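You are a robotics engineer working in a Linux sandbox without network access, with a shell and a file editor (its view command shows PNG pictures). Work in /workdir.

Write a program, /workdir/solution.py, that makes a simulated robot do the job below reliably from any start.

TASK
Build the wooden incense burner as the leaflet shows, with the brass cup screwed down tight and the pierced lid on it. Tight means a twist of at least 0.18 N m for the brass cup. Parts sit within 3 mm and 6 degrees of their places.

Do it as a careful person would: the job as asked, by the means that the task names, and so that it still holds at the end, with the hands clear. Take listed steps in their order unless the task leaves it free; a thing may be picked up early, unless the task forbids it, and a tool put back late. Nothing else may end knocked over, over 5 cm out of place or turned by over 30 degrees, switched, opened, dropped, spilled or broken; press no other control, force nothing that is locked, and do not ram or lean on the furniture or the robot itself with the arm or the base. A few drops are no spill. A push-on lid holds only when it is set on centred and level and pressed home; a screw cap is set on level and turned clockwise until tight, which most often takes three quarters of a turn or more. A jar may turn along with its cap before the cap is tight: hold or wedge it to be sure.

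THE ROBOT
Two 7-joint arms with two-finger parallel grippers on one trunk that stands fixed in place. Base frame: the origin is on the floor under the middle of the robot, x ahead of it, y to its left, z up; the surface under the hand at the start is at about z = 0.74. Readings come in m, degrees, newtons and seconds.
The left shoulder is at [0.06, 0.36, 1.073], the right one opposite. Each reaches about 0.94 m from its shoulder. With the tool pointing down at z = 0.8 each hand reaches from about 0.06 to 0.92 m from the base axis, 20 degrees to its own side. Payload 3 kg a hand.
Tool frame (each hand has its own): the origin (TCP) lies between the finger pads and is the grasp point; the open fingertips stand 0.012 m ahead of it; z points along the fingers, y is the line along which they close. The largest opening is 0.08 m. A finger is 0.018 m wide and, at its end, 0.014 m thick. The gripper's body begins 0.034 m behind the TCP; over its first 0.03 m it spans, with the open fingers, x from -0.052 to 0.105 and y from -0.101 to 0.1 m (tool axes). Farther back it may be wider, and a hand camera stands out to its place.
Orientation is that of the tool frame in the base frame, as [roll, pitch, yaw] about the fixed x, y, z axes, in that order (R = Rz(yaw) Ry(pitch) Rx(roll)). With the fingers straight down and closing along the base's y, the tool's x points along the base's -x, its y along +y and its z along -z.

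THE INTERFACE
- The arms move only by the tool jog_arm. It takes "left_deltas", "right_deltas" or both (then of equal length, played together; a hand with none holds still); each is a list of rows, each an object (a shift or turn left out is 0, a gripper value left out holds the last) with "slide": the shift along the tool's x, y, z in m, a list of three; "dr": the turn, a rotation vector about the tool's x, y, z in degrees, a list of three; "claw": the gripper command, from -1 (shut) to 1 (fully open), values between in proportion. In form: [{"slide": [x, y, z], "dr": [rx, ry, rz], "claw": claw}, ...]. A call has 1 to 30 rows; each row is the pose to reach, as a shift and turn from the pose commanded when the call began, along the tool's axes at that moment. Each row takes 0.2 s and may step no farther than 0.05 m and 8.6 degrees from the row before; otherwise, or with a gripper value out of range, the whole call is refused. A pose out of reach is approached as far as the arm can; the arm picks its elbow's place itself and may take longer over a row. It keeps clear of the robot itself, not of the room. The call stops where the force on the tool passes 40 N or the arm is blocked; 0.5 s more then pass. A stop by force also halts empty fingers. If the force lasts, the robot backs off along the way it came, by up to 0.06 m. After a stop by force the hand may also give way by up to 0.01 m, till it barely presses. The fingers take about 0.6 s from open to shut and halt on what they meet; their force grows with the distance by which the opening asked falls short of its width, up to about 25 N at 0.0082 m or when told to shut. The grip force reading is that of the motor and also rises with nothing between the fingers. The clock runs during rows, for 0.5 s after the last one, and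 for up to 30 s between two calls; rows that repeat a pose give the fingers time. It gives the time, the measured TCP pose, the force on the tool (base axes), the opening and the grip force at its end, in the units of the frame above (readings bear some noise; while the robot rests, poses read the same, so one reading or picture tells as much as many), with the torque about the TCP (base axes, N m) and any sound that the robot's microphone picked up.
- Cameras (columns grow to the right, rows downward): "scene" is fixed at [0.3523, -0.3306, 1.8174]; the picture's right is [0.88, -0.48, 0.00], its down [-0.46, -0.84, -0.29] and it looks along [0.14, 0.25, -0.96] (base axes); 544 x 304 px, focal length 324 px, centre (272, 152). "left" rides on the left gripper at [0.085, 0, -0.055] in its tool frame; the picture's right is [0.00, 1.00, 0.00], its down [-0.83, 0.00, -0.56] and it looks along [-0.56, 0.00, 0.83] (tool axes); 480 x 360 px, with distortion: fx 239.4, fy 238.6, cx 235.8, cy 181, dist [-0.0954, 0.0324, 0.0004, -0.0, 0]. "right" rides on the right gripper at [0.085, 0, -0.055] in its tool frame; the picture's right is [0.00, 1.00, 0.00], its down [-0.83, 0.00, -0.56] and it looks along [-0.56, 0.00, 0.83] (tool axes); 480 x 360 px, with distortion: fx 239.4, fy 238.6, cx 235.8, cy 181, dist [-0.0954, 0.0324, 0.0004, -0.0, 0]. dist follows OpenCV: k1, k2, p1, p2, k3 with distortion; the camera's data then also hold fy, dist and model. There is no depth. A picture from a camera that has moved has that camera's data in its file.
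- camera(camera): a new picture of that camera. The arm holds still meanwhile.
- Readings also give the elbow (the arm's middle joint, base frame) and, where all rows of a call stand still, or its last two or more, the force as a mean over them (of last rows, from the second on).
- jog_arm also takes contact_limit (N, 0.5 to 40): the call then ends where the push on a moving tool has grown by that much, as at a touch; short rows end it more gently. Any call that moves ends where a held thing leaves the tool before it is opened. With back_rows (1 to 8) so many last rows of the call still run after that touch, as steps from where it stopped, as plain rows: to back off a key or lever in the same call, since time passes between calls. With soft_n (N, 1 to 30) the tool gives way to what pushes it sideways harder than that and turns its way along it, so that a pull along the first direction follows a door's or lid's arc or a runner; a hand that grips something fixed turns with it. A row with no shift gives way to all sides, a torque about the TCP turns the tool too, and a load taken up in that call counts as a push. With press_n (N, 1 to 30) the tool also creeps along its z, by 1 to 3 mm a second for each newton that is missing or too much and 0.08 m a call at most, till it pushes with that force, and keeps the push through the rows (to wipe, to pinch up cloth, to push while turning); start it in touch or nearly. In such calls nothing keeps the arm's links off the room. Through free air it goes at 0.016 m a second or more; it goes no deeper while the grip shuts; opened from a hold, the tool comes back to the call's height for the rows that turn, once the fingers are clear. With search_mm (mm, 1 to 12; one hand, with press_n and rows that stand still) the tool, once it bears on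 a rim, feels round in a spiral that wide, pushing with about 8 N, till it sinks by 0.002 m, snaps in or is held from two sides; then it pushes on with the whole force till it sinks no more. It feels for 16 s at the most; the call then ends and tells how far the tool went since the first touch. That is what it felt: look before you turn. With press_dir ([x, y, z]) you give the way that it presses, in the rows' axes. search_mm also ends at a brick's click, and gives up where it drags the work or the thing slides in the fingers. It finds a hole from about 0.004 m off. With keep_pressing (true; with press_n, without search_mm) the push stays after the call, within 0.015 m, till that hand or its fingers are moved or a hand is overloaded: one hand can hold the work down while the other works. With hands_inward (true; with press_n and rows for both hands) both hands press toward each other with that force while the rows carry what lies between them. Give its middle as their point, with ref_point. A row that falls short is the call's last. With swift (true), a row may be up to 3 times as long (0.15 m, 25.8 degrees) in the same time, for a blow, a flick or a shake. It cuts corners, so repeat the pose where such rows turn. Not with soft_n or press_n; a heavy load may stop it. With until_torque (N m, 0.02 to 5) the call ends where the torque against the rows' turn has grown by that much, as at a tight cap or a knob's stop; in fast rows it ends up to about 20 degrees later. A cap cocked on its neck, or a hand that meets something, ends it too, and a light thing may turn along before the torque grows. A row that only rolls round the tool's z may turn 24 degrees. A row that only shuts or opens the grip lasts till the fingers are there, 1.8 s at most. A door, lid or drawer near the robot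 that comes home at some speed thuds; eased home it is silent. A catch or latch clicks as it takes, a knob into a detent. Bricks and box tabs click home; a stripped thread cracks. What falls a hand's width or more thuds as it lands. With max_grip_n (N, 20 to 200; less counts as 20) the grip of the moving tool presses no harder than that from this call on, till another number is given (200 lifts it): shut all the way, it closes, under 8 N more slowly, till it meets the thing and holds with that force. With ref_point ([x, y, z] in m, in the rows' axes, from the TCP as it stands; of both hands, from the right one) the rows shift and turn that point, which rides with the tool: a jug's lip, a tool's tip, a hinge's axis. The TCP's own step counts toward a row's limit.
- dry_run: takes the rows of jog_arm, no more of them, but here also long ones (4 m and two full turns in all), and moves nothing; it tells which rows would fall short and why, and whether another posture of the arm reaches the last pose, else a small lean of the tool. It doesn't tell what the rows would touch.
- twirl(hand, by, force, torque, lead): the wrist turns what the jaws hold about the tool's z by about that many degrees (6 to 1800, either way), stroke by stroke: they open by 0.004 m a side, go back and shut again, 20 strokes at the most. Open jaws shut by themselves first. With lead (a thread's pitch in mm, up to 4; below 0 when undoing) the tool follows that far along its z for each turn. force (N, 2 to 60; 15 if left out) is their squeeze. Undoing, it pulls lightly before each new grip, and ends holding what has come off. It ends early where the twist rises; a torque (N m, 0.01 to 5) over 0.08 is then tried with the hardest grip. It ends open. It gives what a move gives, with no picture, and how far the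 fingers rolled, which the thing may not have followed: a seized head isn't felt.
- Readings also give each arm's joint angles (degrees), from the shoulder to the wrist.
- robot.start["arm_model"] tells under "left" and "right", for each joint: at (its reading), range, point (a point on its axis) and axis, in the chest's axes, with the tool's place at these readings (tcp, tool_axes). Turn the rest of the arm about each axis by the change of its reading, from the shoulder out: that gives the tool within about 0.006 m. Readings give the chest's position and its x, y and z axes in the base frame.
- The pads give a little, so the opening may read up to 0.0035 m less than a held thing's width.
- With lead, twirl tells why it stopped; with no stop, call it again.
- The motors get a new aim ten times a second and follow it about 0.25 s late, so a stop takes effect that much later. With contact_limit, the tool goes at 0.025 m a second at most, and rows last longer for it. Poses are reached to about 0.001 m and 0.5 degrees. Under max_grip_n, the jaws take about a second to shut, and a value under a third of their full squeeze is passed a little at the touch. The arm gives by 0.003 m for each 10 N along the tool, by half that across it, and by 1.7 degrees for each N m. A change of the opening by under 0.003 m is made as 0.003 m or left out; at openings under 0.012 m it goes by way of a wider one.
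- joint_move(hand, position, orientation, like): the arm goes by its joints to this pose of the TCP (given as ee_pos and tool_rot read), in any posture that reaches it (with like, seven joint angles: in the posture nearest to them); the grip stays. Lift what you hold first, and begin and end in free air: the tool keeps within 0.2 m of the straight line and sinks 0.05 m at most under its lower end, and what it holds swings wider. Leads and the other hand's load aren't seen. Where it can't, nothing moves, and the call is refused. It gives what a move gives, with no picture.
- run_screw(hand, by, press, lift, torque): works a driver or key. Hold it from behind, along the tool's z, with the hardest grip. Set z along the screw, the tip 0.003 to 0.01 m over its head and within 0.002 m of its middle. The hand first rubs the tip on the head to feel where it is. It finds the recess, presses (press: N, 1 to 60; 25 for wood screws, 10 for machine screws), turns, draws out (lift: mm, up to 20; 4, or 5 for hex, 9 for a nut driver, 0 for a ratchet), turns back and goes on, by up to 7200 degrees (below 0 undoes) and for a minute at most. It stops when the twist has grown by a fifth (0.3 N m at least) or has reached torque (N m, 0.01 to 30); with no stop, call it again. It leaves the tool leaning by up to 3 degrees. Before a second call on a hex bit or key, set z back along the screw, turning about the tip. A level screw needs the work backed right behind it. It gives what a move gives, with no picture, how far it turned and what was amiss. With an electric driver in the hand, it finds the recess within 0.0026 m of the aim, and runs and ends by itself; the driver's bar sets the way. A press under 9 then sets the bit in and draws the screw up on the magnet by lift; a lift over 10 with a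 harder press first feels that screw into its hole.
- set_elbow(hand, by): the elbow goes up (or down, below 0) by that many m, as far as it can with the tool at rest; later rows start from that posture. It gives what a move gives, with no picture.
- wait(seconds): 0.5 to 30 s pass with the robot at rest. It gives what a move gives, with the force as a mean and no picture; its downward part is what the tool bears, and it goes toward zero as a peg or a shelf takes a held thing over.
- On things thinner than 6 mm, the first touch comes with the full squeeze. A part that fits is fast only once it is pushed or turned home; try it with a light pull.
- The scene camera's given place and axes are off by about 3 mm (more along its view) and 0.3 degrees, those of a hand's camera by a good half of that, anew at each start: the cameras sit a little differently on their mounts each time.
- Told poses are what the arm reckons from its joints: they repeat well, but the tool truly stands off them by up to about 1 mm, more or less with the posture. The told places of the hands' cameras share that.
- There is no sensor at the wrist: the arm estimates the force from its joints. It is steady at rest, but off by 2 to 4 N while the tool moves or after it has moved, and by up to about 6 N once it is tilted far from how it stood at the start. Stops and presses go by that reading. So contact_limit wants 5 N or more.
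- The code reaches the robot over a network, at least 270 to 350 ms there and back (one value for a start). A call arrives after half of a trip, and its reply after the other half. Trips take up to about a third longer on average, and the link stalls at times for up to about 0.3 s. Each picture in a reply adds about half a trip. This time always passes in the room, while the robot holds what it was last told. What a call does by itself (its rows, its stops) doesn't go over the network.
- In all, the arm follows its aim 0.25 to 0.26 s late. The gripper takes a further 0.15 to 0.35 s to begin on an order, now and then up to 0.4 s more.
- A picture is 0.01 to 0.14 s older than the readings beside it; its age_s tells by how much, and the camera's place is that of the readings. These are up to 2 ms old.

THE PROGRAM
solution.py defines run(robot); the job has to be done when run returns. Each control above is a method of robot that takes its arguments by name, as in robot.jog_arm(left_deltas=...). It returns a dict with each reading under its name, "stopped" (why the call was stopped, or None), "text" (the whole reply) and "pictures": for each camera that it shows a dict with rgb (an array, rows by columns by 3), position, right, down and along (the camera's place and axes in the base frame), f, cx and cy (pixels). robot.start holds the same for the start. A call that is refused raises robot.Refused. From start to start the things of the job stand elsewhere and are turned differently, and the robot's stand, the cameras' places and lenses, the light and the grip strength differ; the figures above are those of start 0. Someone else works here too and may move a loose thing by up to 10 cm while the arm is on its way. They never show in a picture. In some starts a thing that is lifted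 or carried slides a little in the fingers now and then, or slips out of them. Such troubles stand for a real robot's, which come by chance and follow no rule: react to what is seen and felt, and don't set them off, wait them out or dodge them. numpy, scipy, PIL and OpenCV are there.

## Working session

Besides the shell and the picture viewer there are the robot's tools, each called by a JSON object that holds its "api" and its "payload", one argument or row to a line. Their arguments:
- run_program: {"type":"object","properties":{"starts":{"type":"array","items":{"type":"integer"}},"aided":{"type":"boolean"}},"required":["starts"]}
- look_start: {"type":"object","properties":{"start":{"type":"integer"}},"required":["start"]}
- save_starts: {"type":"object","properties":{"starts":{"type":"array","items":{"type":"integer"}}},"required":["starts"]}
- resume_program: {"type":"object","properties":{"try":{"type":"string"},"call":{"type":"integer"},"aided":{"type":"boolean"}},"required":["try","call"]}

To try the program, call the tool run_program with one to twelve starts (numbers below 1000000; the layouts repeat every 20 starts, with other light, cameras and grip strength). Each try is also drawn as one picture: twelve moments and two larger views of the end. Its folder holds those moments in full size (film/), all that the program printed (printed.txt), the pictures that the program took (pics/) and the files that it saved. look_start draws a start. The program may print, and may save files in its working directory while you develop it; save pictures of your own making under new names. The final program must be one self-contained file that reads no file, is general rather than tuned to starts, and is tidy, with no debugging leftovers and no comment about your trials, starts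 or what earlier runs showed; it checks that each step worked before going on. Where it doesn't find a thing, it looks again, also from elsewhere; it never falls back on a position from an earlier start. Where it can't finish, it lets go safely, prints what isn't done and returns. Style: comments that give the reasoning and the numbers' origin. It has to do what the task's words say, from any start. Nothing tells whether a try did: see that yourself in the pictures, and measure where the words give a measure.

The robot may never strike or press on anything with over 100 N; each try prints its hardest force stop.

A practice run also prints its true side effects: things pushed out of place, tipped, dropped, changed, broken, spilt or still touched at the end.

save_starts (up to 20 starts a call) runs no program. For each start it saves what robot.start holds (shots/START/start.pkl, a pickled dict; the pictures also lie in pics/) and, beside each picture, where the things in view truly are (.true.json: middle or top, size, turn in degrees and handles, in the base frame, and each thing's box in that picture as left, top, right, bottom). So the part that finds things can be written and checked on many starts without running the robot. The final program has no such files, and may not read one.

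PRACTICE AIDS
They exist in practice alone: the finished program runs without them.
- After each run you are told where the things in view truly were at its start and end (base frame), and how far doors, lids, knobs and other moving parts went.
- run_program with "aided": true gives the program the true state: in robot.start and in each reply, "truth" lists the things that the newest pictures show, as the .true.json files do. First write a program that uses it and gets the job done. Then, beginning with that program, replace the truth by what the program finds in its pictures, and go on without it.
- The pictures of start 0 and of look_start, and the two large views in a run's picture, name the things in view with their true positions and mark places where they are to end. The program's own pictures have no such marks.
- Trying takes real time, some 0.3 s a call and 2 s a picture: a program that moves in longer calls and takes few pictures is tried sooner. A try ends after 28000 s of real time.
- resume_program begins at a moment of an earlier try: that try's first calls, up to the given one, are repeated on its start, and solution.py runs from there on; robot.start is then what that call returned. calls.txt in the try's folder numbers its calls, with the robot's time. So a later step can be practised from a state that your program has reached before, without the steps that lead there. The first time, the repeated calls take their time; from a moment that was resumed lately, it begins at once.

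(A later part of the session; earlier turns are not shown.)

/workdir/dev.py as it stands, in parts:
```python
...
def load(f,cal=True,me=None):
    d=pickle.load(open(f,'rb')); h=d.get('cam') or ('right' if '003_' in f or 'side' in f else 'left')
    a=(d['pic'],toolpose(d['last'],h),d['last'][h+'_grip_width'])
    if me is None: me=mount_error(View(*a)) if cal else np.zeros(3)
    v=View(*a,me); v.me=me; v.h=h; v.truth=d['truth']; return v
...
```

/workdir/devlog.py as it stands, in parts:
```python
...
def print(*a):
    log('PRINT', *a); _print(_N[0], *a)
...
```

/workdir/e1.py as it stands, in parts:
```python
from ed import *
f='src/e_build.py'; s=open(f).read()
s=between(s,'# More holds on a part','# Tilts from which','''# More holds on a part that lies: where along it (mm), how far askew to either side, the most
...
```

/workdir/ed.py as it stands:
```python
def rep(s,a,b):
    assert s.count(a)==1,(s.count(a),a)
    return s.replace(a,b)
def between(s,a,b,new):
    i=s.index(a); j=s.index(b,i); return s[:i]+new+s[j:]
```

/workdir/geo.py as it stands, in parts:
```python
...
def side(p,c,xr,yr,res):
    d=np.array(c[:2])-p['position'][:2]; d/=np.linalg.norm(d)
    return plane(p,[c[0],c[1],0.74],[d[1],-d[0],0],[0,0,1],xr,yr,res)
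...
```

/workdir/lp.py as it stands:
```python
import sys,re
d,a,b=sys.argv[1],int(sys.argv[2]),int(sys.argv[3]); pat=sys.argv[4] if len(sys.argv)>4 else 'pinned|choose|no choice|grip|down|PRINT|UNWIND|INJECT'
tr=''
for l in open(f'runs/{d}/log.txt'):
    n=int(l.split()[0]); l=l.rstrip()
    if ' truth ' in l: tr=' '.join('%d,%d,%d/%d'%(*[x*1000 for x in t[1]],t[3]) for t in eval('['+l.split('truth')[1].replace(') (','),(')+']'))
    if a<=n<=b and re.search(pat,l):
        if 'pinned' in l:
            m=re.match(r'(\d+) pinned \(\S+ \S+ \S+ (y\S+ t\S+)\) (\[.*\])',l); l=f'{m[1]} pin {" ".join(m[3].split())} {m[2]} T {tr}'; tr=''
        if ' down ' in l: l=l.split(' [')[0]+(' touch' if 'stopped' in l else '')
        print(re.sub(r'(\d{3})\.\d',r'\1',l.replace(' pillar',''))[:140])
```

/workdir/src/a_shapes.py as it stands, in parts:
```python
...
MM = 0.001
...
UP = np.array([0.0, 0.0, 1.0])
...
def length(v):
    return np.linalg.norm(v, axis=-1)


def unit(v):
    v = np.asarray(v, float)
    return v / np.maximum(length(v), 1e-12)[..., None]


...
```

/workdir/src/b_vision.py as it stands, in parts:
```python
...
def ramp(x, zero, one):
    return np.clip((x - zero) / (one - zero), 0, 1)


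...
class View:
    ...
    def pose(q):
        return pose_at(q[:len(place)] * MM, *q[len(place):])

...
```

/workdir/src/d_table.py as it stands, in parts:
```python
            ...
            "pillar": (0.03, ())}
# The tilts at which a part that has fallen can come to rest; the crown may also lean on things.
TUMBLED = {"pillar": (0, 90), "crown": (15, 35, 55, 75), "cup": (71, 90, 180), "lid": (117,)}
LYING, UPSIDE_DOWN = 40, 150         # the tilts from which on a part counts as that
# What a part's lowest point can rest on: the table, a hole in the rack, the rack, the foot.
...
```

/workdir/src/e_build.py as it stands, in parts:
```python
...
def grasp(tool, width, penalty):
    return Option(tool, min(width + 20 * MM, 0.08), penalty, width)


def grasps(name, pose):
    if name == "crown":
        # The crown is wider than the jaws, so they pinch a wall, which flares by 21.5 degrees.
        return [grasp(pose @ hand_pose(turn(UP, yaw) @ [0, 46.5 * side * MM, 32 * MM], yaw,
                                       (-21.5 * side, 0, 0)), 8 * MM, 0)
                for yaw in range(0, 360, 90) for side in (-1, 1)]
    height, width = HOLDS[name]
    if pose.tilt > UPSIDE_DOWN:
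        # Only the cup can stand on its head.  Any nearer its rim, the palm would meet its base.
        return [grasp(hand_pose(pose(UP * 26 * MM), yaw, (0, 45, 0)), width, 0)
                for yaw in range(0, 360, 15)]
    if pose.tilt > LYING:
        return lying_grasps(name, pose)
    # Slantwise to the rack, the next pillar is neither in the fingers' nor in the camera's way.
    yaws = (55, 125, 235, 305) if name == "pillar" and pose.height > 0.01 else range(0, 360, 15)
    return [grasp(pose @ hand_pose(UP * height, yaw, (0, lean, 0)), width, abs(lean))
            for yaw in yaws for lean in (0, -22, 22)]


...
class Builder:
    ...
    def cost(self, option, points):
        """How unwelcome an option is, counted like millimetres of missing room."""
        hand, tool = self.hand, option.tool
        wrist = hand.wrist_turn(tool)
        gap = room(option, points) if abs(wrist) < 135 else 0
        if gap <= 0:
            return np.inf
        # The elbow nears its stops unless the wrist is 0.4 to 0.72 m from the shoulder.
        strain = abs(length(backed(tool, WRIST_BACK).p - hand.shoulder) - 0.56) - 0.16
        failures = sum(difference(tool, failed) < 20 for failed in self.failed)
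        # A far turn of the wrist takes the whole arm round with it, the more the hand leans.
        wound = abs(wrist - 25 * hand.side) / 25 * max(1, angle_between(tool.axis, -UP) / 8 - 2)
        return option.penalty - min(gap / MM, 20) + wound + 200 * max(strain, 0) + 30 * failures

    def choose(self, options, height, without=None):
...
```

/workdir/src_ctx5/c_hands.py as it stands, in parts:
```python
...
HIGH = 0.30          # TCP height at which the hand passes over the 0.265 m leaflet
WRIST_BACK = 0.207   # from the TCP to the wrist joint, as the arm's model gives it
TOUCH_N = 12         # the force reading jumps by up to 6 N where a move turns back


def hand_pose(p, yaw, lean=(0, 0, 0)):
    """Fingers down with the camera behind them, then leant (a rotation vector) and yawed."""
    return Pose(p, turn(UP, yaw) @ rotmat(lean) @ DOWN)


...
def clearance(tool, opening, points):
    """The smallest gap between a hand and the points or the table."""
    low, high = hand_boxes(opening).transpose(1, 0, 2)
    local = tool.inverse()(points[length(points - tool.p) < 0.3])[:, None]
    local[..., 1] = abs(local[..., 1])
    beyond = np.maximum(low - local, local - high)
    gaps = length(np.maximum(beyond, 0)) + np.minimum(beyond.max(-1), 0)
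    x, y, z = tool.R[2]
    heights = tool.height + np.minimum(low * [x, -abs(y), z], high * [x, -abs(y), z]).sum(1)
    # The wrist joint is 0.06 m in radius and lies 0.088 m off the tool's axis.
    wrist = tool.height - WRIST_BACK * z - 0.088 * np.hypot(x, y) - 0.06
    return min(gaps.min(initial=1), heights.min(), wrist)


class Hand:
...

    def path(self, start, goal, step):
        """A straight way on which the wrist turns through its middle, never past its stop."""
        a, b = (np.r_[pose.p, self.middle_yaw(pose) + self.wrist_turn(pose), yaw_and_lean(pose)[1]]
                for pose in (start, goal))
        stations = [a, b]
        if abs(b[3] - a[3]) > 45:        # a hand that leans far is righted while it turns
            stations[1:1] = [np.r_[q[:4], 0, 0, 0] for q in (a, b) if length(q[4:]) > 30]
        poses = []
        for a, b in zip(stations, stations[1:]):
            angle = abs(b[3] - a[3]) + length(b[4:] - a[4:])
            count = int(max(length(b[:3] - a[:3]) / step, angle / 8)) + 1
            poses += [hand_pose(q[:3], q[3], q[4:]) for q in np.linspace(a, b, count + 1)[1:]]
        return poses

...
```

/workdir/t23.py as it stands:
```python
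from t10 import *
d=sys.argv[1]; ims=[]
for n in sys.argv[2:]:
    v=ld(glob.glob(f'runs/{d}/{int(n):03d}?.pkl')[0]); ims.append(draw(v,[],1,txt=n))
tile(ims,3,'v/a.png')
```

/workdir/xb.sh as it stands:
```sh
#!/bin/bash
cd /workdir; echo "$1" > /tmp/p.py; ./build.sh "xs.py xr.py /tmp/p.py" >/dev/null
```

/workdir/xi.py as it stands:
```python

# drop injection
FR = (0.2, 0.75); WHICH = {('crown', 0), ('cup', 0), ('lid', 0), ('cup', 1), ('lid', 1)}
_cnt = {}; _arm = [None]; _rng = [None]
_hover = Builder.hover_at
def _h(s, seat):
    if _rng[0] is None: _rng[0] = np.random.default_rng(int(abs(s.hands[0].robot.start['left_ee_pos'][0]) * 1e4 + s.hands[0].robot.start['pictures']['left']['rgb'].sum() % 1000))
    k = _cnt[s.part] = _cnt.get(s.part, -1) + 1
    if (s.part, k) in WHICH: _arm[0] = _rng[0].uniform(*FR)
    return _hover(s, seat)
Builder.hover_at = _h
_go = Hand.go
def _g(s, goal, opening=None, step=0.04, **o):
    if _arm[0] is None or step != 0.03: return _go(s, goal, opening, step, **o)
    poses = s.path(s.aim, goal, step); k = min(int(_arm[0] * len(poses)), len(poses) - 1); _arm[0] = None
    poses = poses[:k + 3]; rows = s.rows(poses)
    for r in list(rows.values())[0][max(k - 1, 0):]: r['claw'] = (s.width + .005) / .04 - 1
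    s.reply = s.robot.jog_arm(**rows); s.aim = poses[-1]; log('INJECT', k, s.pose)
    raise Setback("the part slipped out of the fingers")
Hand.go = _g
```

{"api": "resume_program", "payload": {
  "try": "042_start117",
  "call": 162,
  "aided": true
}}

```text
start 117: the program ran to its end; ended at 561 s after 124 calls; force stops 0; side effects: burner crown was dropped, not set down; burner cup was dropped, not set down; picture: runs/047_start117/film.png
truly, at the start (base frame, m): burner foot middle [0.461, 0.072, 0.806], turned 98.0 degrees; brass pillar middle [0.477, 0.343, 0.791], turned -113.0 degrees; brass pillar middle [0.459, 0.301, 0.791], turned -113.0 degrees; brass pillar middle [0.441, 0.258, 0.791], turned -113.0 degrees; brass pillar middle [0.424, 0.216, 0.791], turned -113.0 degrees; burner crown middle [0.379, -0.212, 0.77], turned 172.0 degrees; pierced lid middle [0.516, -0.378, 0.766], turned 14.0 degrees; brass cup middle [0.532, -0.173, 0.766], turned -162.0 degrees; leaflet middle [0.708, 0.073, 0.873], turned -94.0 degrees; pillar rack middle [0.45, 0.28, 0.753], turned -113.0 degrees
truly, at the end (base frame, m): burner foot middle [0.461, 0.072, 0.806], turned 98.0 degrees; brass pillar middle [0.43, 0.096, 0.821], turned 169.0 degrees; brass pillar middle [0.485, 0.104, 0.821], turned -115.0 degrees; burner crown middle [0.461, 0.072, 0.877], turned -172.0 degrees; pierced lid middle [0.516, -0.378, 0.766], turned 14.0 degrees; brass cup middle [0.394, -0.01, 0.772], turned -55.0 degrees; pillar rack middle [0.45, 0.28, 0.753], turned -113.0 degrees
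11 Setback: neither hand has a free way to the cup.
23 Setback: the cup isn't where it seemed to be.
35 Setback: the cup isn't where it seemed to be.
47 Setback: the cup isn't where it seemed to be.
59 Setback: the cup isn't where it seemed to be.
71 Setback: the cup isn't where it seemed to be.
83 Setback: the cup isn't where it seemed to be.
95 Setback: the cup isn't where it seemed to be.
107 Setback: the cup isn't where it seemed to be.
119 Setback: the cup isn't where it seemed to be.
119 False ['cup', 'screwing', 'lid']
```

```bash
cd /workdir && export OMP_NUM_THREADS=1 OPENBLAS_NUM_THREADS=1 && awk '$1<37' runs/047_start117/log.txt | grep -v truth | sed 's/rack([^)]*)s[0-9.]*//; s/burner([^)]*)//; s/lid([^)]*)//' | cut -c1-150; ls runs/047_start117/*.pkl | head -14 | xargs -n1 basename | tr '\n' ' '; python t23.py 047_start117 6 8 11 17 20 23; python lp.py 046_start104 0 80
```

```text
0 table None  burner racked []
0 table None rack s0.75 s0.59 racked []
2 sits cup (460.8 71.7 739.8 y7.7 t0.0)s0.76 (464.7 70.4 864.9 y7.5 t0.1)s0.09 off [ 0.1 -4.1 -0.1] 0.81
4 table None rack s0.78 s0.83 cup(388.9 -15.1 793.8 y-22.4 t0.0)s0.49 racked []
6 table cup rack s0.77 lid cup(388.7 -12.2 792.7 y-22.0 t0.0)s0.45 racked []
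8 table cup rack s0.74 lid racked []
10 table cup rack s0.71 lid racked []
10 pinned (389.5 -14.6 797.2 y-27.1 t14.8) [394.1  -9.7 771.8] (389.5 -14.6 797.7 y-27.1 t14.8)s0.00
11 no choice left 0
11 no choice right 0
11 PRINT Setback: neither hand has a free way to the cup.
13 table None rack burner s0.86 racked []
15 sits cup (460.8 71.9 739.9 y7.6 t0.0)s0.74 (464.5 71.8 864.9 y7.6 t0.0)s0.09 off [-1.  -3.7  0. ] 0.82
17 table None rack s0.77 lid cup(389.1 -14.7 794.0 y12.2 t0.0)s0.49 racked []
19 table cup rack s0.77 lid racked []
21 table cup rack s0.71 lid racked []
23 table cup rack s0.74 lid racked []
23 PRINT Setback: the cup isn't where it seemed to be.
25 table None rack s0.74 lid racked []
27 sits cup (460.7 71.9 740.1 y7.7 t0.1)s0.74 (467.5 70.9 865.3 y7.8 t0.1)s0.10 off [-1.  -6.7 -0.2] 0.82
29 table None rack s0.76 lid cup(389.1 -15.0 794.0 y9.8 t0.0)s0.50 racked []
31 table cup rack s0.78 lid racked []
33 table cup rack s0.71 lid racked []
35 table cup rack s0.73 lid racked []
35 PRINT Setback: the cup isn't where it seemed to be.
000l.pkl 000r.pkl 002r.pkl 004r.pkl 006r.pkl 008r.pkl 010r.pkl 013r.pkl 015r.pkl 017r.pkl 019r.pkl 021r.pkl 023r.pkl 025r.pkl 6 pin [ 666 -231 767] y63.0 t0.2 T 666,-232,766/180
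7 choose right -5.6 18 (666 -231 766 y75.0 t135) 18
14 grip cup 0.0518 (18.8 0.1 -18.4 y8.5 t45.0)
15 no choice right 0
15 no choice right 0
16 choose right -27.0 -37 (510 -180 772 y30.0 t150) 23
19 down (510 -179 772 y29.8 t149)
30 pin [ 496. -181 766] y15.5 t69.7 T 495,-182,766/70
32 choose left 8.4 113 (511 -176 772 y17.7 t135) 24
39 grip cup 0.0524 (19.3 0.4 39.8 y5.6 t24.4)
41 choose left -22.3 5 (510 -180 784 y-90.0 t24.4) 202
45 down (510 -180 784 y-90.0 t24.6)
51 choose left -19.8 29 (510 -178 784 y-65.8 t0.0) 54
59 grip cup 0.0524 (0.0 -0.5 44.1 y30.0 t0.1)
61 choose left -7.6 26 (629 72.6 909 y-46.2 t0.1) 6
72 PRINT True ['screwing', 'lid']Traceback (most recent call last):
  File "/workdir/t23.py", line 4, in <module>
    v=ld(glob.glob(f'runs/{d}/{int(n):03d}?.pkl')[0]); ims.append(draw(v,[],1,txt=n))
         ~~~~~~~~~~~~~~~~~~~~~~~~~~~~~~~~~~~~~~~~^^^
IndexError: list index out of range
```

```bash
cd /workdir && cat > /tmp/e.py <<'EOF'
from ed import *
p='src/e_build.py'; s=open(p).read()
s=rep(s,'''        return [grasp(hand_pose(pose(UP * 26 * MM), yaw, (0, 45, 0)), width, 0)
                for yaw in range(0, 360, 15)]
''','''        return [grasp(hand_pose(pose(UP * 26 * MM), yaw, (0, lean, 0)), width, 45 - lean)
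                for yaw in range(0, 360, 15) for lean in (45, 25, 0, -25)]
''')
open(p,'w').write(s)
p='src/d_table.py'; s=open(p).read()
s=between(s,'# The tilts at which a part that has fallen','LYING, UPSIDE','''# The tilts at which a part that has fallen can come to rest, by itself or leaning on something.
TUMBLED = {"pillar": (0, 90), "crown": (15, 35, 55, 75), "cup": (71, 90, 165, 180), "lid": (117,)}
''')
open(p,'w').write(s)
EOF
python /tmp/e.py; ./xb.sh "run = auto"
```

```text
(no output)
```

{"api": "resume_program", "payload": {
  "try": "042_start117",
  "call": 162,
  "aided": true
}}

```text
start 117: the program ran to its end; ended at 582 s after 139 calls; force stops 0; side effects: burner crown was dropped, not set down; burner cup was dropped, not set down; picture: runs/048_start117/film.png
truly, at the start (base frame, m): burner foot middle [0.461, 0.072, 0.806], turned 98.0 degrees; brass pillar middle [0.477, 0.343, 0.791], turned -113.0 degrees; brass pillar middle [0.459, 0.301, 0.791], turned -113.0 degrees; brass pillar middle [0.441, 0.258, 0.791], turned -113.0 degrees; brass pillar middle [0.424, 0.216, 0.791], turned -113.0 degrees; burner crown middle [0.379, -0.212, 0.77], turned 172.0 degrees; pierced lid middle [0.516, -0.378, 0.766], turned 14.0 degrees; brass cup middle [0.532, -0.173, 0.766], turned -162.0 degrees; leaflet middle [0.708, 0.073, 0.873], turned -94.0 degrees; pillar rack middle [0.45, 0.28, 0.753], turned -113.0 degrees
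truly, at the end (base frame, m): burner foot middle [0.46, 0.072, 0.806], turned 98.0 degrees; brass pillar middle [0.429, 0.096, 0.821], turned 169.0 degrees; brass pillar middle [0.485, 0.104, 0.821], turned -115.0 degrees; burner crown middle [0.46, 0.073, 0.877], turned -173.0 degrees; pierced lid middle [0.516, -0.378, 0.766], turned 14.0 degrees; brass cup middle [0.46, 0.072, 0.891], turned 136.0 degrees; pillar rack middle [0.45, 0.28, 0.753], turned -113.0 degrees
83 Setback: the part slipped out of the fingers.
133 True ['screwing', 'lid']
```

```bash
cd /workdir && grep -a -n "forearm" runs/042_start110/log.txt | cut -c1-260 | head -3; n=$(grep -a "forearm" runs/042_start110/log.txt | head -1 | cut -d' ' -f1); python lp.py 042_start110 $((n-12)) $((n+25)); python - <<EOF
import pickle,glob
for f in sorted(glob.glob('runs/042_start110/*.pkl')):
    if abs(int(f[-8:-5])-$n)<8:
        d=pickle.load(open(f,'rb'))['last']; print(f[-8:-4],d['right_ee_pos'],d['right_joint angles'],d['right_elbow'])
EOF
sed -n "${n}p" runs/042_start110/calls.txt; ls runs/042_start110/film
```

```text
174:246   >> jog_arm stopped in row 1 (right hand): the arm was blocked (forearm on something outside); the commanded pose is now the measured one
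175:246 PRINT Setback: the right hand didn't get through (stopped in row 1 (right hand): the arm was blocked (forearm on something outside); the commanded pose is now the measured one).
240 pin [ 496. -389 763] y28.1 t72.8 T 495,-388,766/70
241 choose right -13.3 -11 (510 -381 770 y31.4 t135) 12
246 PRINT Setback: the right hand didn't get through (stopped in row 1 (right hand): the arm was blocked (forearm on something outside); the
251 UNWIND [-5.2, -27.4, -15.7, 150, -8.5, 55.7, -14.7]
257 pin [ 496 -389 763] y33.5 t71.6 T 495,-388,766/70
258 choose right 16.7 -11 (510 -380 770 y31.1 t135) 12
265 grip cup 0.0525 (20.3 -0.4 39.5 y-6.9 t26.6)
267 choose right -22.6 -38 (550 -420 784 y-0.0 t26.6) 181
270 down (549 -420 785 y0.2 t26.5)
240r [0.4648, -0.3634, 1.0029] [-69.5, -47.5, 65.8, 146.7, 47.0, 66.3, 2.6] [0.057, -0.1373, 1.3109]
245r [0.5347, -0.3668, 0.7997] [-123.6, -56.8, 125.3, 109.2, 22.7, 77.7, -44.7] [0.277, -0.155, 1.206]
249r [0.5347, -0.3677, 0.9919] [-112.6, -41.1, 108.4, 108.0, 10.1, 94.3, -45.6] [0.22, -0.1801, 1.2941]
253r [0.4892, -0.429, 1.0032] [14.3, -15.2, -23.4, 144.8, -7.4, 49.8, -84.6] [0.0582, -0.394, 1.3977]
246 458.9 s jog_arm
00_0s.png
01_43s.png
02_84s.png
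03_115s.png
04_163s.png
05_230s.png
06_322s.png
07_449s.png
08_617s.png
09_723s.png
10_845s.png
11_978s.png
```

```bash
cd /workdir && python lp.py 048_start117 0 135 'pinned|grip|down|PRINT'; python - <<'EOF'
import pickle,json,numpy as np
from scipy.spatial.transform import Rotation as R
d=pickle.load(open('shots/10/start.pkl','rb'))
for t in json.load(open('shots/10/pics/000_scene.true.json'))['things']:
    if 'pillar' not in t['name'].split()[-1]: print(t['name'],t['centre'],t['size'],t['yaw'])
m=d['arm_model']['right']; q=[-123.6, -56.8, 125.3, 109.2, 22.7, 77.7, -44.7]
P=np.array(m['point']+[m['tcp']]); A=np.array(m['axis'],float)
for i in range(7):
    r=R.from_rotvec(A[i]*(q[i]-m['at'][i]),degrees=True); P[i+1:]=r.apply(P[i+1:]-P[i])+P[i]; A[i+1:]=r.apply(A[i+1:]) if i<6 else A[i+1:]
print((P+d['chest position']).round(3)); print(A.round(2))
EOF
```

```text
6 pin [394 -9.8 771] y44.5 t14.7 T 394,-10,772/166
15 grip cup 0.0525 (-4.2 -1.5 -25.7 y-12.9 t11.5)
20 down (590 459 774 y-0.1 t150)
31 pin [602 456 766] y37.6 t0.4 T 602,457,766/180
39 grip cup 0.0514 (18.1 0.0 -18.3 y-42.8 t44.9)
44 down (589 460 773 y0.1 t149)
55 pin [578. 460 764] y3.5 t70.1 T 578,461,766/70
63 grip cup 0.0514 (18.7 0.3 39.4 y-9.3 t25.0)
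68 down (590 460 784 y0.1 t24.9) touch
82 grip cup 0.0525 (0.4 0.0 43.8 y-44.9 t0.1)
83 PRINT Setback: the part slipped out of the fingers.
93 pin [608 502 765] y61.9 t90.0 T 609,503,766/90
101 grip cup 0.0514 (31.5 0.4 31.0 y3.9 t135)
106 down (629 460 788 y-0.1 t150)
122 grip cup 0.0521 (0.2 0.2 44.3 y-15.1 t0.3)
133 PRINT True ['screwing', 'lid']
burner foot [0.519, -0.16, 0.806] [0.116, 0.116, 0.131] -48.0
burner crown [0.452, 0.139, 0.77] [0.116, 0.116, 0.061] 57.0
pierced lid [0.778, -0.317, 0.766] [0.054, 0.054, 0.053] 156.0
brass cup [0.4, -0.318, 0.766] [0.052, 0.052, 0.052] -20.0
pillar rack [0.603, 0.121, 0.753] [0.2, 0.06, 0.026] -82.0
leaflet [0.836, -0.022, 0.873] [0.42, 0.193, 0.265] -84.0
[[ 0.06  -0.36   1.073]
 [ 0.06  -0.36   1.073]
 [ 0.206 -0.14   1.246]
 [ 0.277 -0.155  1.206]
 [ 0.588 -0.262  0.991]
 [ 0.588 -0.262  0.991]
 [ 0.594 -0.331  0.871]
 [ 0.535 -0.367  0.8  ]]
[[ 0.    0.    1.  ]
 [ 0.83 -0.55  0.  ]
 [ 0.46  0.7   0.55]
 [-0.23  0.69 -0.68]
 [ 0.66 -0.41 -0.64]
 [ 0.06  0.87 -0.49]
 [-0.6  -0.36 -0.72]]
```

View /workdir/runs/042_start110/film/07_449s.png

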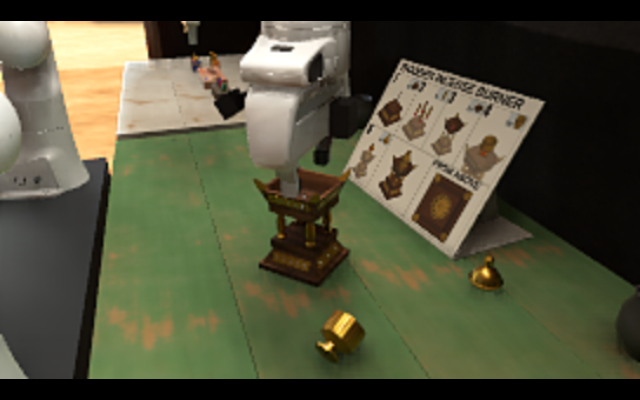

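```bash
cd /workdir && cat > /tmp/e.py <<'EOF'
from ed import *
p='src/c_hands.py'; s=open(p).read()
s=rep(s,'''WRIST_BACK = 0.207   # from the TCP to the wrist joint, as the arm's model gives it
''','''''')
s=rep(s,'''where a move turns back
''','''where a move turns back
# By the arm's model, the wrist joint lies so far behind the TCP and so far off the tool's axis.
WRIST_BACK, WRIST_ASIDE = 0.207, 0.088
WRIST_RADIUS = 0.06  # its housing, as the scene camera shows it
''')
s=rep(s,'''    # The wrist joint is 0.06 m in radius and lies 0.088 m off the tool's axis.
    wrist = tool.height - WRIST_BACK * z - 0.088 * np.hypot(x, y) - 0.06
''','''    wrist = tool.height - WRIST_BACK * z - WRIST_ASIDE * np.hypot(x, y) - WRIST_RADIUS
''')
s=rep(s,'''    def path(self, start''','''    def wrist_gap(self, tool, points):
        """The gap between the wrist's housing and the points, to about 30 mm."""
        centre = tool(-UP * WRIST_BACK)
        # The joint's axis is square to the way to the elbow, which is over the shoulder, and the
        # forearm joins it from one side.
        axis = unit(np.cross(tool.axis, self.shoulder + 0.25 * UP - centre))
        joint = centre + WRIST_ASIDE * np.cross(axis, tool.axis)
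        gaps = [length(points - end).min(initial=1) for end in (joint, joint + 0.09 * axis)]
        return min(gaps) - WRIST_RADIUS

    def path(self, start''')
open(p,'w').write(s)
p='src/e_build.py'; s=open(p).read()
s=rep(s,'''        return option.penalty - min(gap / MM, 20) + wound + 200 * max(strain, 0) + 30 * failures
''','''        cramped = 60 * ramp(hand.wrist_gap(tool, points), 0.03, 0)
        return (option.penalty - min(gap / MM, 20) + wound + cramped + 200 * max(strain, 0)
                + 30 * failures)
''')
open(p,'w').write(s)
EOF
python /tmp/e.py; ./build.sh xi.py; python names.py
```

```text
1828 solution.py
unused set()
```

{"api": "run_program", "payload": {
  "starts": [141,143,146,149,153,155,159,160],
  "aided": true
}}

```text
start 141: the program ran to its end; ended at 1788 s after 786 calls; force stops 0; side effects: burner pillar is still touched; picture: runs/049_start141/film.png
truly, at the start (base frame, m): burner foot middle [0.652, 0.058, 0.806], turned 19.0 degrees; brass pillar middle [0.536, 0.351, 0.791], turned -80.0 degrees; brass pillar middle [0.544, 0.306, 0.791], turned -80.0 degrees; brass pillar middle [0.552, 0.261, 0.791], turned -80.0 degrees; brass pillar middle [0.56, 0.215, 0.791], turned -80.0 degrees; burner crown middle [0.593, -0.21, 0.77], turned -70.0 degrees; pierced lid middle [0.636, -0.336, 0.766], turned -69.0 degrees; brass cup middle [0.637, -0.423, 0.766], turned -58.0 degrees; pillar rack middle [0.548, 0.283, 0.753], turned -80.0 degrees
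truly, at the end (base frame, m): burner foot middle [0.662, 0.07, 0.806], turned 1.0 degrees; brass pillar middle [-0.071, 0.223, 0.748], turned -178.0 degrees; brass pillar middle [0.69, 0.099, 0.821], turned -63.0 degrees; brass pillar middle [0.634, 0.042, 0.821], turned -140.0 degrees; brass pillar middle [0.69, 0.042, 0.821], turned -123.0 degrees; burner crown middle [0.555, -0.023, 0.77], turned -73.0 degrees; pierced lid middle [0.636, -0.336, 0.766], turned -69.0 degrees; brass cup middle [0.637, -0.423, 0.766], turned -58.0 degrees; pillar rack middle [0.548, 0.284, 0.753], turned -80.0 degrees
116 Setback: the part slipped out of the fingers.
153 Setback: the part slipped out of the fingers.
174 Setback: the left hand didn't get through (stopped in row 4 (left hand): the force on the tool changed by as much as was asked; the commanded pose now lies on the row's line, as far along as the tool got).
189 Setback: the pillar isn't where it was.
206 Setback: the left hand didn't get through (stopped in row 3 (left hand): the force on the tool changed by as much as was asked; the commanded pose now lies on the row's line, as far along as the tool got).
250 Setback: the part slipped out of the fingers.
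300 Setback: the left hand didn't get through (out of reach).
302 Setback: the part slipped out of the fingers.
474 Setback: the left hand didn't get through (out of reach).
540 Setback: the pillar is nowhere to be seen.
567 Setback: the pillar is nowhere to be seen.
594 Setback: the pillar is nowhere to be seen.
620 Setback: the pillar is nowhere to be seen.
648 Setback: the pillar is nowhere to be seen.
675 Setback: the pillar is nowhere to be seen.
702 Setback: the pillar is nowhere to be seen.
728 Setback: the pillar is nowhere to be seen.
756 Setback: the pillar is nowhere to be seen.
783 Setback: the pillar is nowhere to be seen.
786 Not done: pillar, crown, cup, screwing, lid.

start 143: the program ran to its end; ended at 1113 s after 619 calls; force stops 0; side effects: burner lid was dropped, not set down; burner crown was dropped, not set down; burner cup was dropped, not set down; picture: runs/049_start143/film.png
truly, at the start (base frame, m): burner foot middle [0.53, -0.019, 0.806], turned 80.0 degrees; brass pillar middle [0.677, 0.256, 0.791], turned -97.0 degrees; brass pillar middle [0.671, 0.21, 0.791], turned -97.0 degrees; brass pillar middle [0.665, 0.165, 0.791], turned -97.0 degrees; brass pillar middle [0.659, 0.119, 0.791], turned -97.0 degrees; burner crown middle [0.596, -0.21, 0.77], turned 45.0 degrees; pierced lid middle [0.74, -0.434, 0.766], turned -55.0 degrees; brass cup middle [0.599, -0.346, 0.766], turned -167.0 degrees; pillar rack middle [0.668, 0.187, 0.753], turned -97.0 degrees
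truly, at the end (base frame, m): burner foot middle [0.53, -0.013, 0.806], turned 54.0 degrees; brass pillar middle [0.523, 0.025, 0.821], turned -113.0 degrees; brass pillar middle [0.491, -0.019, 0.821], turned -68.0 degrees; brass pillar middle [0.569, -0.007, 0.821], turned -158.0 degrees; brass pillar middle [0.536, -0.052, 0.821], turned -159.0 degrees; burner crown middle [0.53, -0.014, 0.876], turned -36.0 degrees; pierced lid middle [0.53, -0.013, 0.932], turned -101.0 degrees; brass cup middle [0.53, -0.013, 0.887], turned -170.0 degrees
108 Setback: the part slipped out of the fingers.
150 Setback: the part slipped out of the fingers.
165 Setback: the cup isn't where it was.
233 Setback: the part slipped out of the fingers.
254 Setback: the part slipped out of the fingers.
469 Setback: the part slipped out of the fingers.
485 Setback: the part slipped out of the fingers.
499 Setback: the lid isn't where it seemed to be.
590 Setback: the part slipped out of the fingers.
619 The incense burner is built.

start 146: the program ran to its end; ended at 1259 s after 663 calls; force stops 0; side effects: burner lid was dropped, not set down; burner cup was dropped, not set down; burner crown was dropped, not set down; picture: runs/049_start146/film.png
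truly, at the start (base frame, m): burner foot middle [0.489, 0.129, 0.806], turned 159.0 degrees; brass pillar middle [0.643, 0.403, 0.791], turned -91.0 degrees; brass pillar middle [0.642, 0.357, 0.791], turned -91.0 degrees; brass pillar middle [0.641, 0.311, 0.791], turned -91.0 degrees; brass pillar middle [0.64, 0.265, 0.791], turned -91.0 degrees; burner crown middle [0.578, -0.109, 0.77], turned 136.0 degrees; pierced lid middle [0.434, -0.281, 0.766], turned 33.0 degrees; brass cup middle [0.753, -0.148, 0.766], turned -170.0 degrees; pillar rack middle [0.642, 0.334, 0.753], turned -91.0 degrees
truly, at the end (base frame, m): burner foot middle [0.494, 0.129, 0.806], turned 139.0 degrees; burner crown middle [0.494, 0.13, 0.876], turned 139.0 degrees; pierced lid middle [0.494, 0.128, 0.932], turned 36.0 degrees; brass cup middle [0.494, 0.129, 0.887], turned -90.0 degrees; pillar rack middle [0.642, 0.333, 0.753], turned -91.0 degrees
14 Setback: the part slipped out of the fingers.
155 Setback: the part slipped out of the fingers.
172 Setback: the pillar isn't where it was.
188 Setback: the pillar isn't where it was.
211 Setback: the left hand didn't get through (out of reach).
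289 Setback: the part slipped out of the fingers.
308 Setback: the part slipped out of the fingers.
353 Setback: the part slipped out of the fingers.
424 Setback: the part slipped out of the fingers.
621 Setback: the part slipped out of the fingers.
638 Setback: the part slipped out of the fingers.
663 The incense burner is built.

start 149: the program ran to its end; ended at 1483 s after 664 calls; force stops 0; side effects: burner pillar on the floor; picture: runs/049_start149/film.png
truly, at the start (base frame, m): burner foot middle [0.384, -0.058, 0.806], turned -105.0 degrees; brass pillar middle [0.552, 0.338, 0.791], turned -82.0 degrees; brass pillar middle [0.559, 0.292, 0.791], turned -82.0 degrees; brass pillar middle [0.565, 0.247, 0.791], turned -82.0 degrees; brass pillar middle [0.572, 0.201, 0.791], turned -82.0 degrees; burner crown middle [0.607, -0.112, 0.77], turned -75.0 degrees; pierced lid middle [0.616, -0.365, 0.766], turned 155.0 degrees; brass cup middle [0.524, -0.257, 0.766], turned -77.0 degrees; pillar rack middle [0.562, 0.27, 0.753], turned -82.0 degrees; leaflet middle [0.811, -0.032, 0.873], turned -85.0 degrees
truly, at the end (base frame, m): burner foot middle [0.353, -0.05, 0.806], turned -128.0 degrees; brass pillar middle [0.392, -0.045, 0.821], turned 159.0 degrees; brass pillar middle [0.314, -0.055, 0.821], turned -141.0 degrees; brass pillar middle [0.358, -0.09, 0.821], turned 21.0 degrees; burner crown middle [0.523, -0.06, 0.77], turned -18.0 degrees; pierced lid middle [0.616, -0.365, 0.766], turned 155.0 degrees; brass cup middle [0.524, -0.257, 0.766], turned -77.0 degrees; pillar rack middle [0.562, 0.27, 0.753], turned -82.0 degrees
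110 Setback: the part slipped out of the fingers.
338 Setback: the left hand didn't get through (out of reach).
422 Setback: the pillar is nowhere to be seen.
449 Setback: the pillar is nowhere to be seen.
476 Setback: the pillar is nowhere to be seen.
503 Setback: the pillar is nowhere to be seen.
530 Setback: the pillar is nowhere to be seen.
557 Setback: the pillar is nowhere to be seen.
584 Setback: the pillar is nowhere to be seen.
611 Setback: the pillar is nowhere to be seen.
638 Setback: the pillar is nowhere to be seen.
660 Setback: the pillar isn't where it seemed to be.
664 Not done: pillar, crown, cup, screwing, lid.

start 153: the program ran to its end; ended at 784 s after 468 calls; force stops 0; side effects: burner cup was dropped, not set down; burner lid was dropped, not set down; burner crown was dropped, not set down; picture: runs/049_start153/film.png
truly, at the start (base frame, m): burner foot middle [0.626, -0.01, 0.806], turned 71.0 degrees; brass pillar middle [0.431, 0.301, 0.791], turned -93.0 degrees; brass pillar middle [0.429, 0.255, 0.791], turned -93.0 degrees; brass pillar middle [0.427, 0.209, 0.791], turned -93.0 degrees; brass pillar middle [0.424, 0.163, 0.791], turned -93.0 degrees; burner crown middle [0.352, -0.086, 0.77], turned 108.0 degrees; pierced lid middle [0.504, -0.255, 0.766], turned -55.0 degrees; brass cup middle [0.285, -0.298, 0.766], turned -46.0 degrees; pillar rack middle [0.428, 0.232, 0.753], turned -93.0 degrees; leaflet middle [0.824, -0.039, 0.873], turned -91.0 degrees
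truly, at the end (base frame, m): burner foot middle [0.629, -0.005, 0.806], turned 68.0 degrees; brass pillar middle [0.614, 0.031, 0.821], turned -99.0 degrees; brass pillar middle [0.593, -0.021, 0.821], turned -54.0 degrees; brass pillar middle [0.645, -0.041, 0.821], turned -99.0 degrees; burner crown middle [0.63, -0.005, 0.876], turned 68.0 degrees; pierced lid middle [0.629, -0.005, 0.932], turned -104.0 degrees; brass cup middle [0.629, -0.005, 0.887], turned 34.0 degrees; pillar rack middle [0.428, 0.232, 0.753], turned -93.0 degrees
116 Setback: the part slipped out of the fingers.
174 Setback: the part slipped out of the fingers.
214 Setback: the part slipped out of the fingers.
427 Setback: the part slipped out of the fingers.
443 Setback: the part slipped out of the fingers.
468 The incense burner is built.

start 155: the program ran to its end; ended at 988 s after 563 calls; force stops 0; side effects: burner lid was dropped, not set down; burner crown was dropped, not set down; burner cup was dropped, not set down; picture: runs/049_start155/film.png
truly, at the start (base frame, m): burner foot middle [0.662, -0.049, 0.806], turned 155.0 degrees; brass pillar middle [0.439, 0.163, 0.791], turned -65.0 degrees; brass pillar middle [0.458, 0.121, 0.791], turned -65.0 degrees; brass pillar middle [0.477, 0.08, 0.791], turned -65.0 degrees; brass pillar middle [0.496, 0.038, 0.791], turned -65.0 degrees; burner crown middle [0.649, -0.247, 0.77], turned -103.0 degrees; pierced lid middle [0.522, -0.407, 0.766], turned -146.0 degrees; brass cup middle [0.672, -0.413, 0.766], turned -67.0 degrees; pillar rack middle [0.467, 0.101, 0.753], turned -65.0 degrees; leaflet middle [0.877, -0.139, 0.873], turned -92.0 degrees
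truly, at the end (base frame, m): burner foot middle [0.666, -0.044, 0.806], turned 128.0 degrees; brass pillar middle [0.661, -0.083, 0.821], turned -118.0 degrees; brass pillar middle [0.705, -0.049, 0.821], turned -111.0 degrees; burner crown middle [0.666, -0.044, 0.876], turned 127.0 degrees; pierced lid middle [0.653, -0.124, 0.763], turned -42.0 degrees; brass cup middle [0.666, -0.044, 0.887], turned -68.0 degrees
62 Setback: the pillar has slid in the fingers.
138 Setback: the part slipped out of the fingers.
197 Setback: the part slipped out of the fingers.
213 Setback: the part slipped out of the fingers.
429 Setback: the lid isn't where it was.
444 Setback: the part slipped out of the fingers.
460 Setback: the lid isn't where it seemed to be.
474 Setback: the lid isn't where it seemed to be.
489 Setback: neither hand has a free way to the lid.
504 Setback: neither hand has a free way to the lid.
518 Setback: the lid isn't where it seemed to be.
533 Setback: neither hand has a free way to the lid.
546 Setback: neither hand has a free way to the lid.
561 Setback: neither hand has a free way to the lid.
563 Not done: lid.

start 159: the program ran to its end; ended at 746 s after 387 calls; force stops 0; side effects: none; picture: runs/049_start159/film.png
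truly, at the start (base frame, m): burner foot middle [0.616, -0.179, 0.806], turned -78.0 degrees; brass pillar middle [0.54, 0.184, 0.791], turned -68.0 degrees; brass pillar middle [0.558, 0.142, 0.791], turned -68.0 degrees; brass pillar middle [0.575, 0.099, 0.791], turned -68.0 degrees; brass pillar middle [0.592, 0.056, 0.791], turned -68.0 degrees; burner crown middle [0.434, -0.223, 0.77], turned 46.0 degrees; pierced lid middle [0.728, -0.38, 0.766], turned 21.0 degrees; brass cup middle [0.605, -0.299, 0.766], turned 120.0 degrees; pillar rack middle [0.566, 0.12, 0.753], turned -68.0 degrees; leaflet middle [0.858, -0.106, 0.873], turned -86.0 degrees
truly, at the end (base frame, m): burner foot middle [0.616, -0.179, 0.806], turned -78.0 degrees; brass pillar middle [0.595, -0.213, 0.821], turned -92.0 degrees; brass pillar middle [0.583, -0.158, 0.821], turned -91.0 degrees; brass pillar middle [0.638, -0.147, 0.821], turned -91.0 degrees; brass pillar middle [0.649, -0.201, 0.821], turned -141.0 degrees; burner crown middle [0.616, -0.18, 0.877], turned 102.0 degrees; pierced lid middle [0.728, -0.38, 0.766], turned 21.0 degrees; brass cup middle [0.601, -0.197, 0.887], turned 35.0 degrees
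107 Setback: the crown isn't where it was.
122 Setback: the part slipped out of the fingers.
167 Setback: the part slipped out of the fingers.
192 Setback: the cup is nowhere to be seen.
216 Setback: the cup is nowhere to be seen.
240 Setback: the cup is nowhere to be seen.
264 Setback: the cup is nowhere to be seen.
288 Setback: the cup is nowhere to be seen.
312 Setback: the cup is nowhere to be seen.
336 Setback: the cup is nowhere to be seen.
360 Setback: the cup is nowhere to be seen.
384 Setback: the cup is nowhere to be seen.
387 Not done: cup, screwing, lid.

start 160: the program ran to its end; ended at 1083 s after 592 calls; force stops 0; side effects: burner lid was dropped, not set down; burner crown was dropped, not set down; burner cup was dropped, not set down; picture: runs/049_start160/film.png
truly, at the start (base frame, m): burner foot middle [0.532, -0.096, 0.806], turned 93.0 degrees; brass pillar middle [0.559, 0.22, 0.791], turned -124.0 degrees; brass pillar middle [0.533, 0.182, 0.791], turned -124.0 degrees; brass pillar middle [0.508, 0.144, 0.791], turned -124.0 degrees; brass pillar middle [0.482, 0.106, 0.791], turned -124.0 degrees; burner crown middle [0.663, -0.283, 0.77], turned -142.0 degrees; pierced lid middle [0.436, -0.282, 0.766], turned -97.0 degrees; brass cup middle [0.577, -0.483, 0.766], turned 106.0 degrees; pillar rack middle [0.52, 0.163, 0.753], turned -124.0 degrees; leaflet middle [0.872, 0.051, 0.873], turned -85.0 degrees
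truly, at the end (base frame, m): burner foot middle [0.534, -0.088, 0.806], turned 62.0 degrees; brass pillar middle [0.523, -0.049, 0.821], turned -150.0 degrees; brass pillar middle [0.496, -0.099, 0.821], turned 166.0 degrees; brass pillar middle [0.546, -0.125, 0.821], turned -156.0 degrees; brass pillar middle [0.572, -0.075, 0.821], turned 165.0 degrees; burner crown middle [0.535, -0.087, 0.876], turned 152.0 degrees; pierced lid middle [0.534, -0.087, 0.932], turned -174.0 degrees; brass cup middle [0.534, -0.088, 0.887], turned -106.0 degrees
116 Setback: the part slipped out of the fingers.
158 Setback: the part slipped out of the fingers.
185 Setback: the part slipped out of the fingers.
447 Setback: the part slipped out of the fingers.
515 Setback: the part slipped out of the fingers.
592 The incense burner is built.
```

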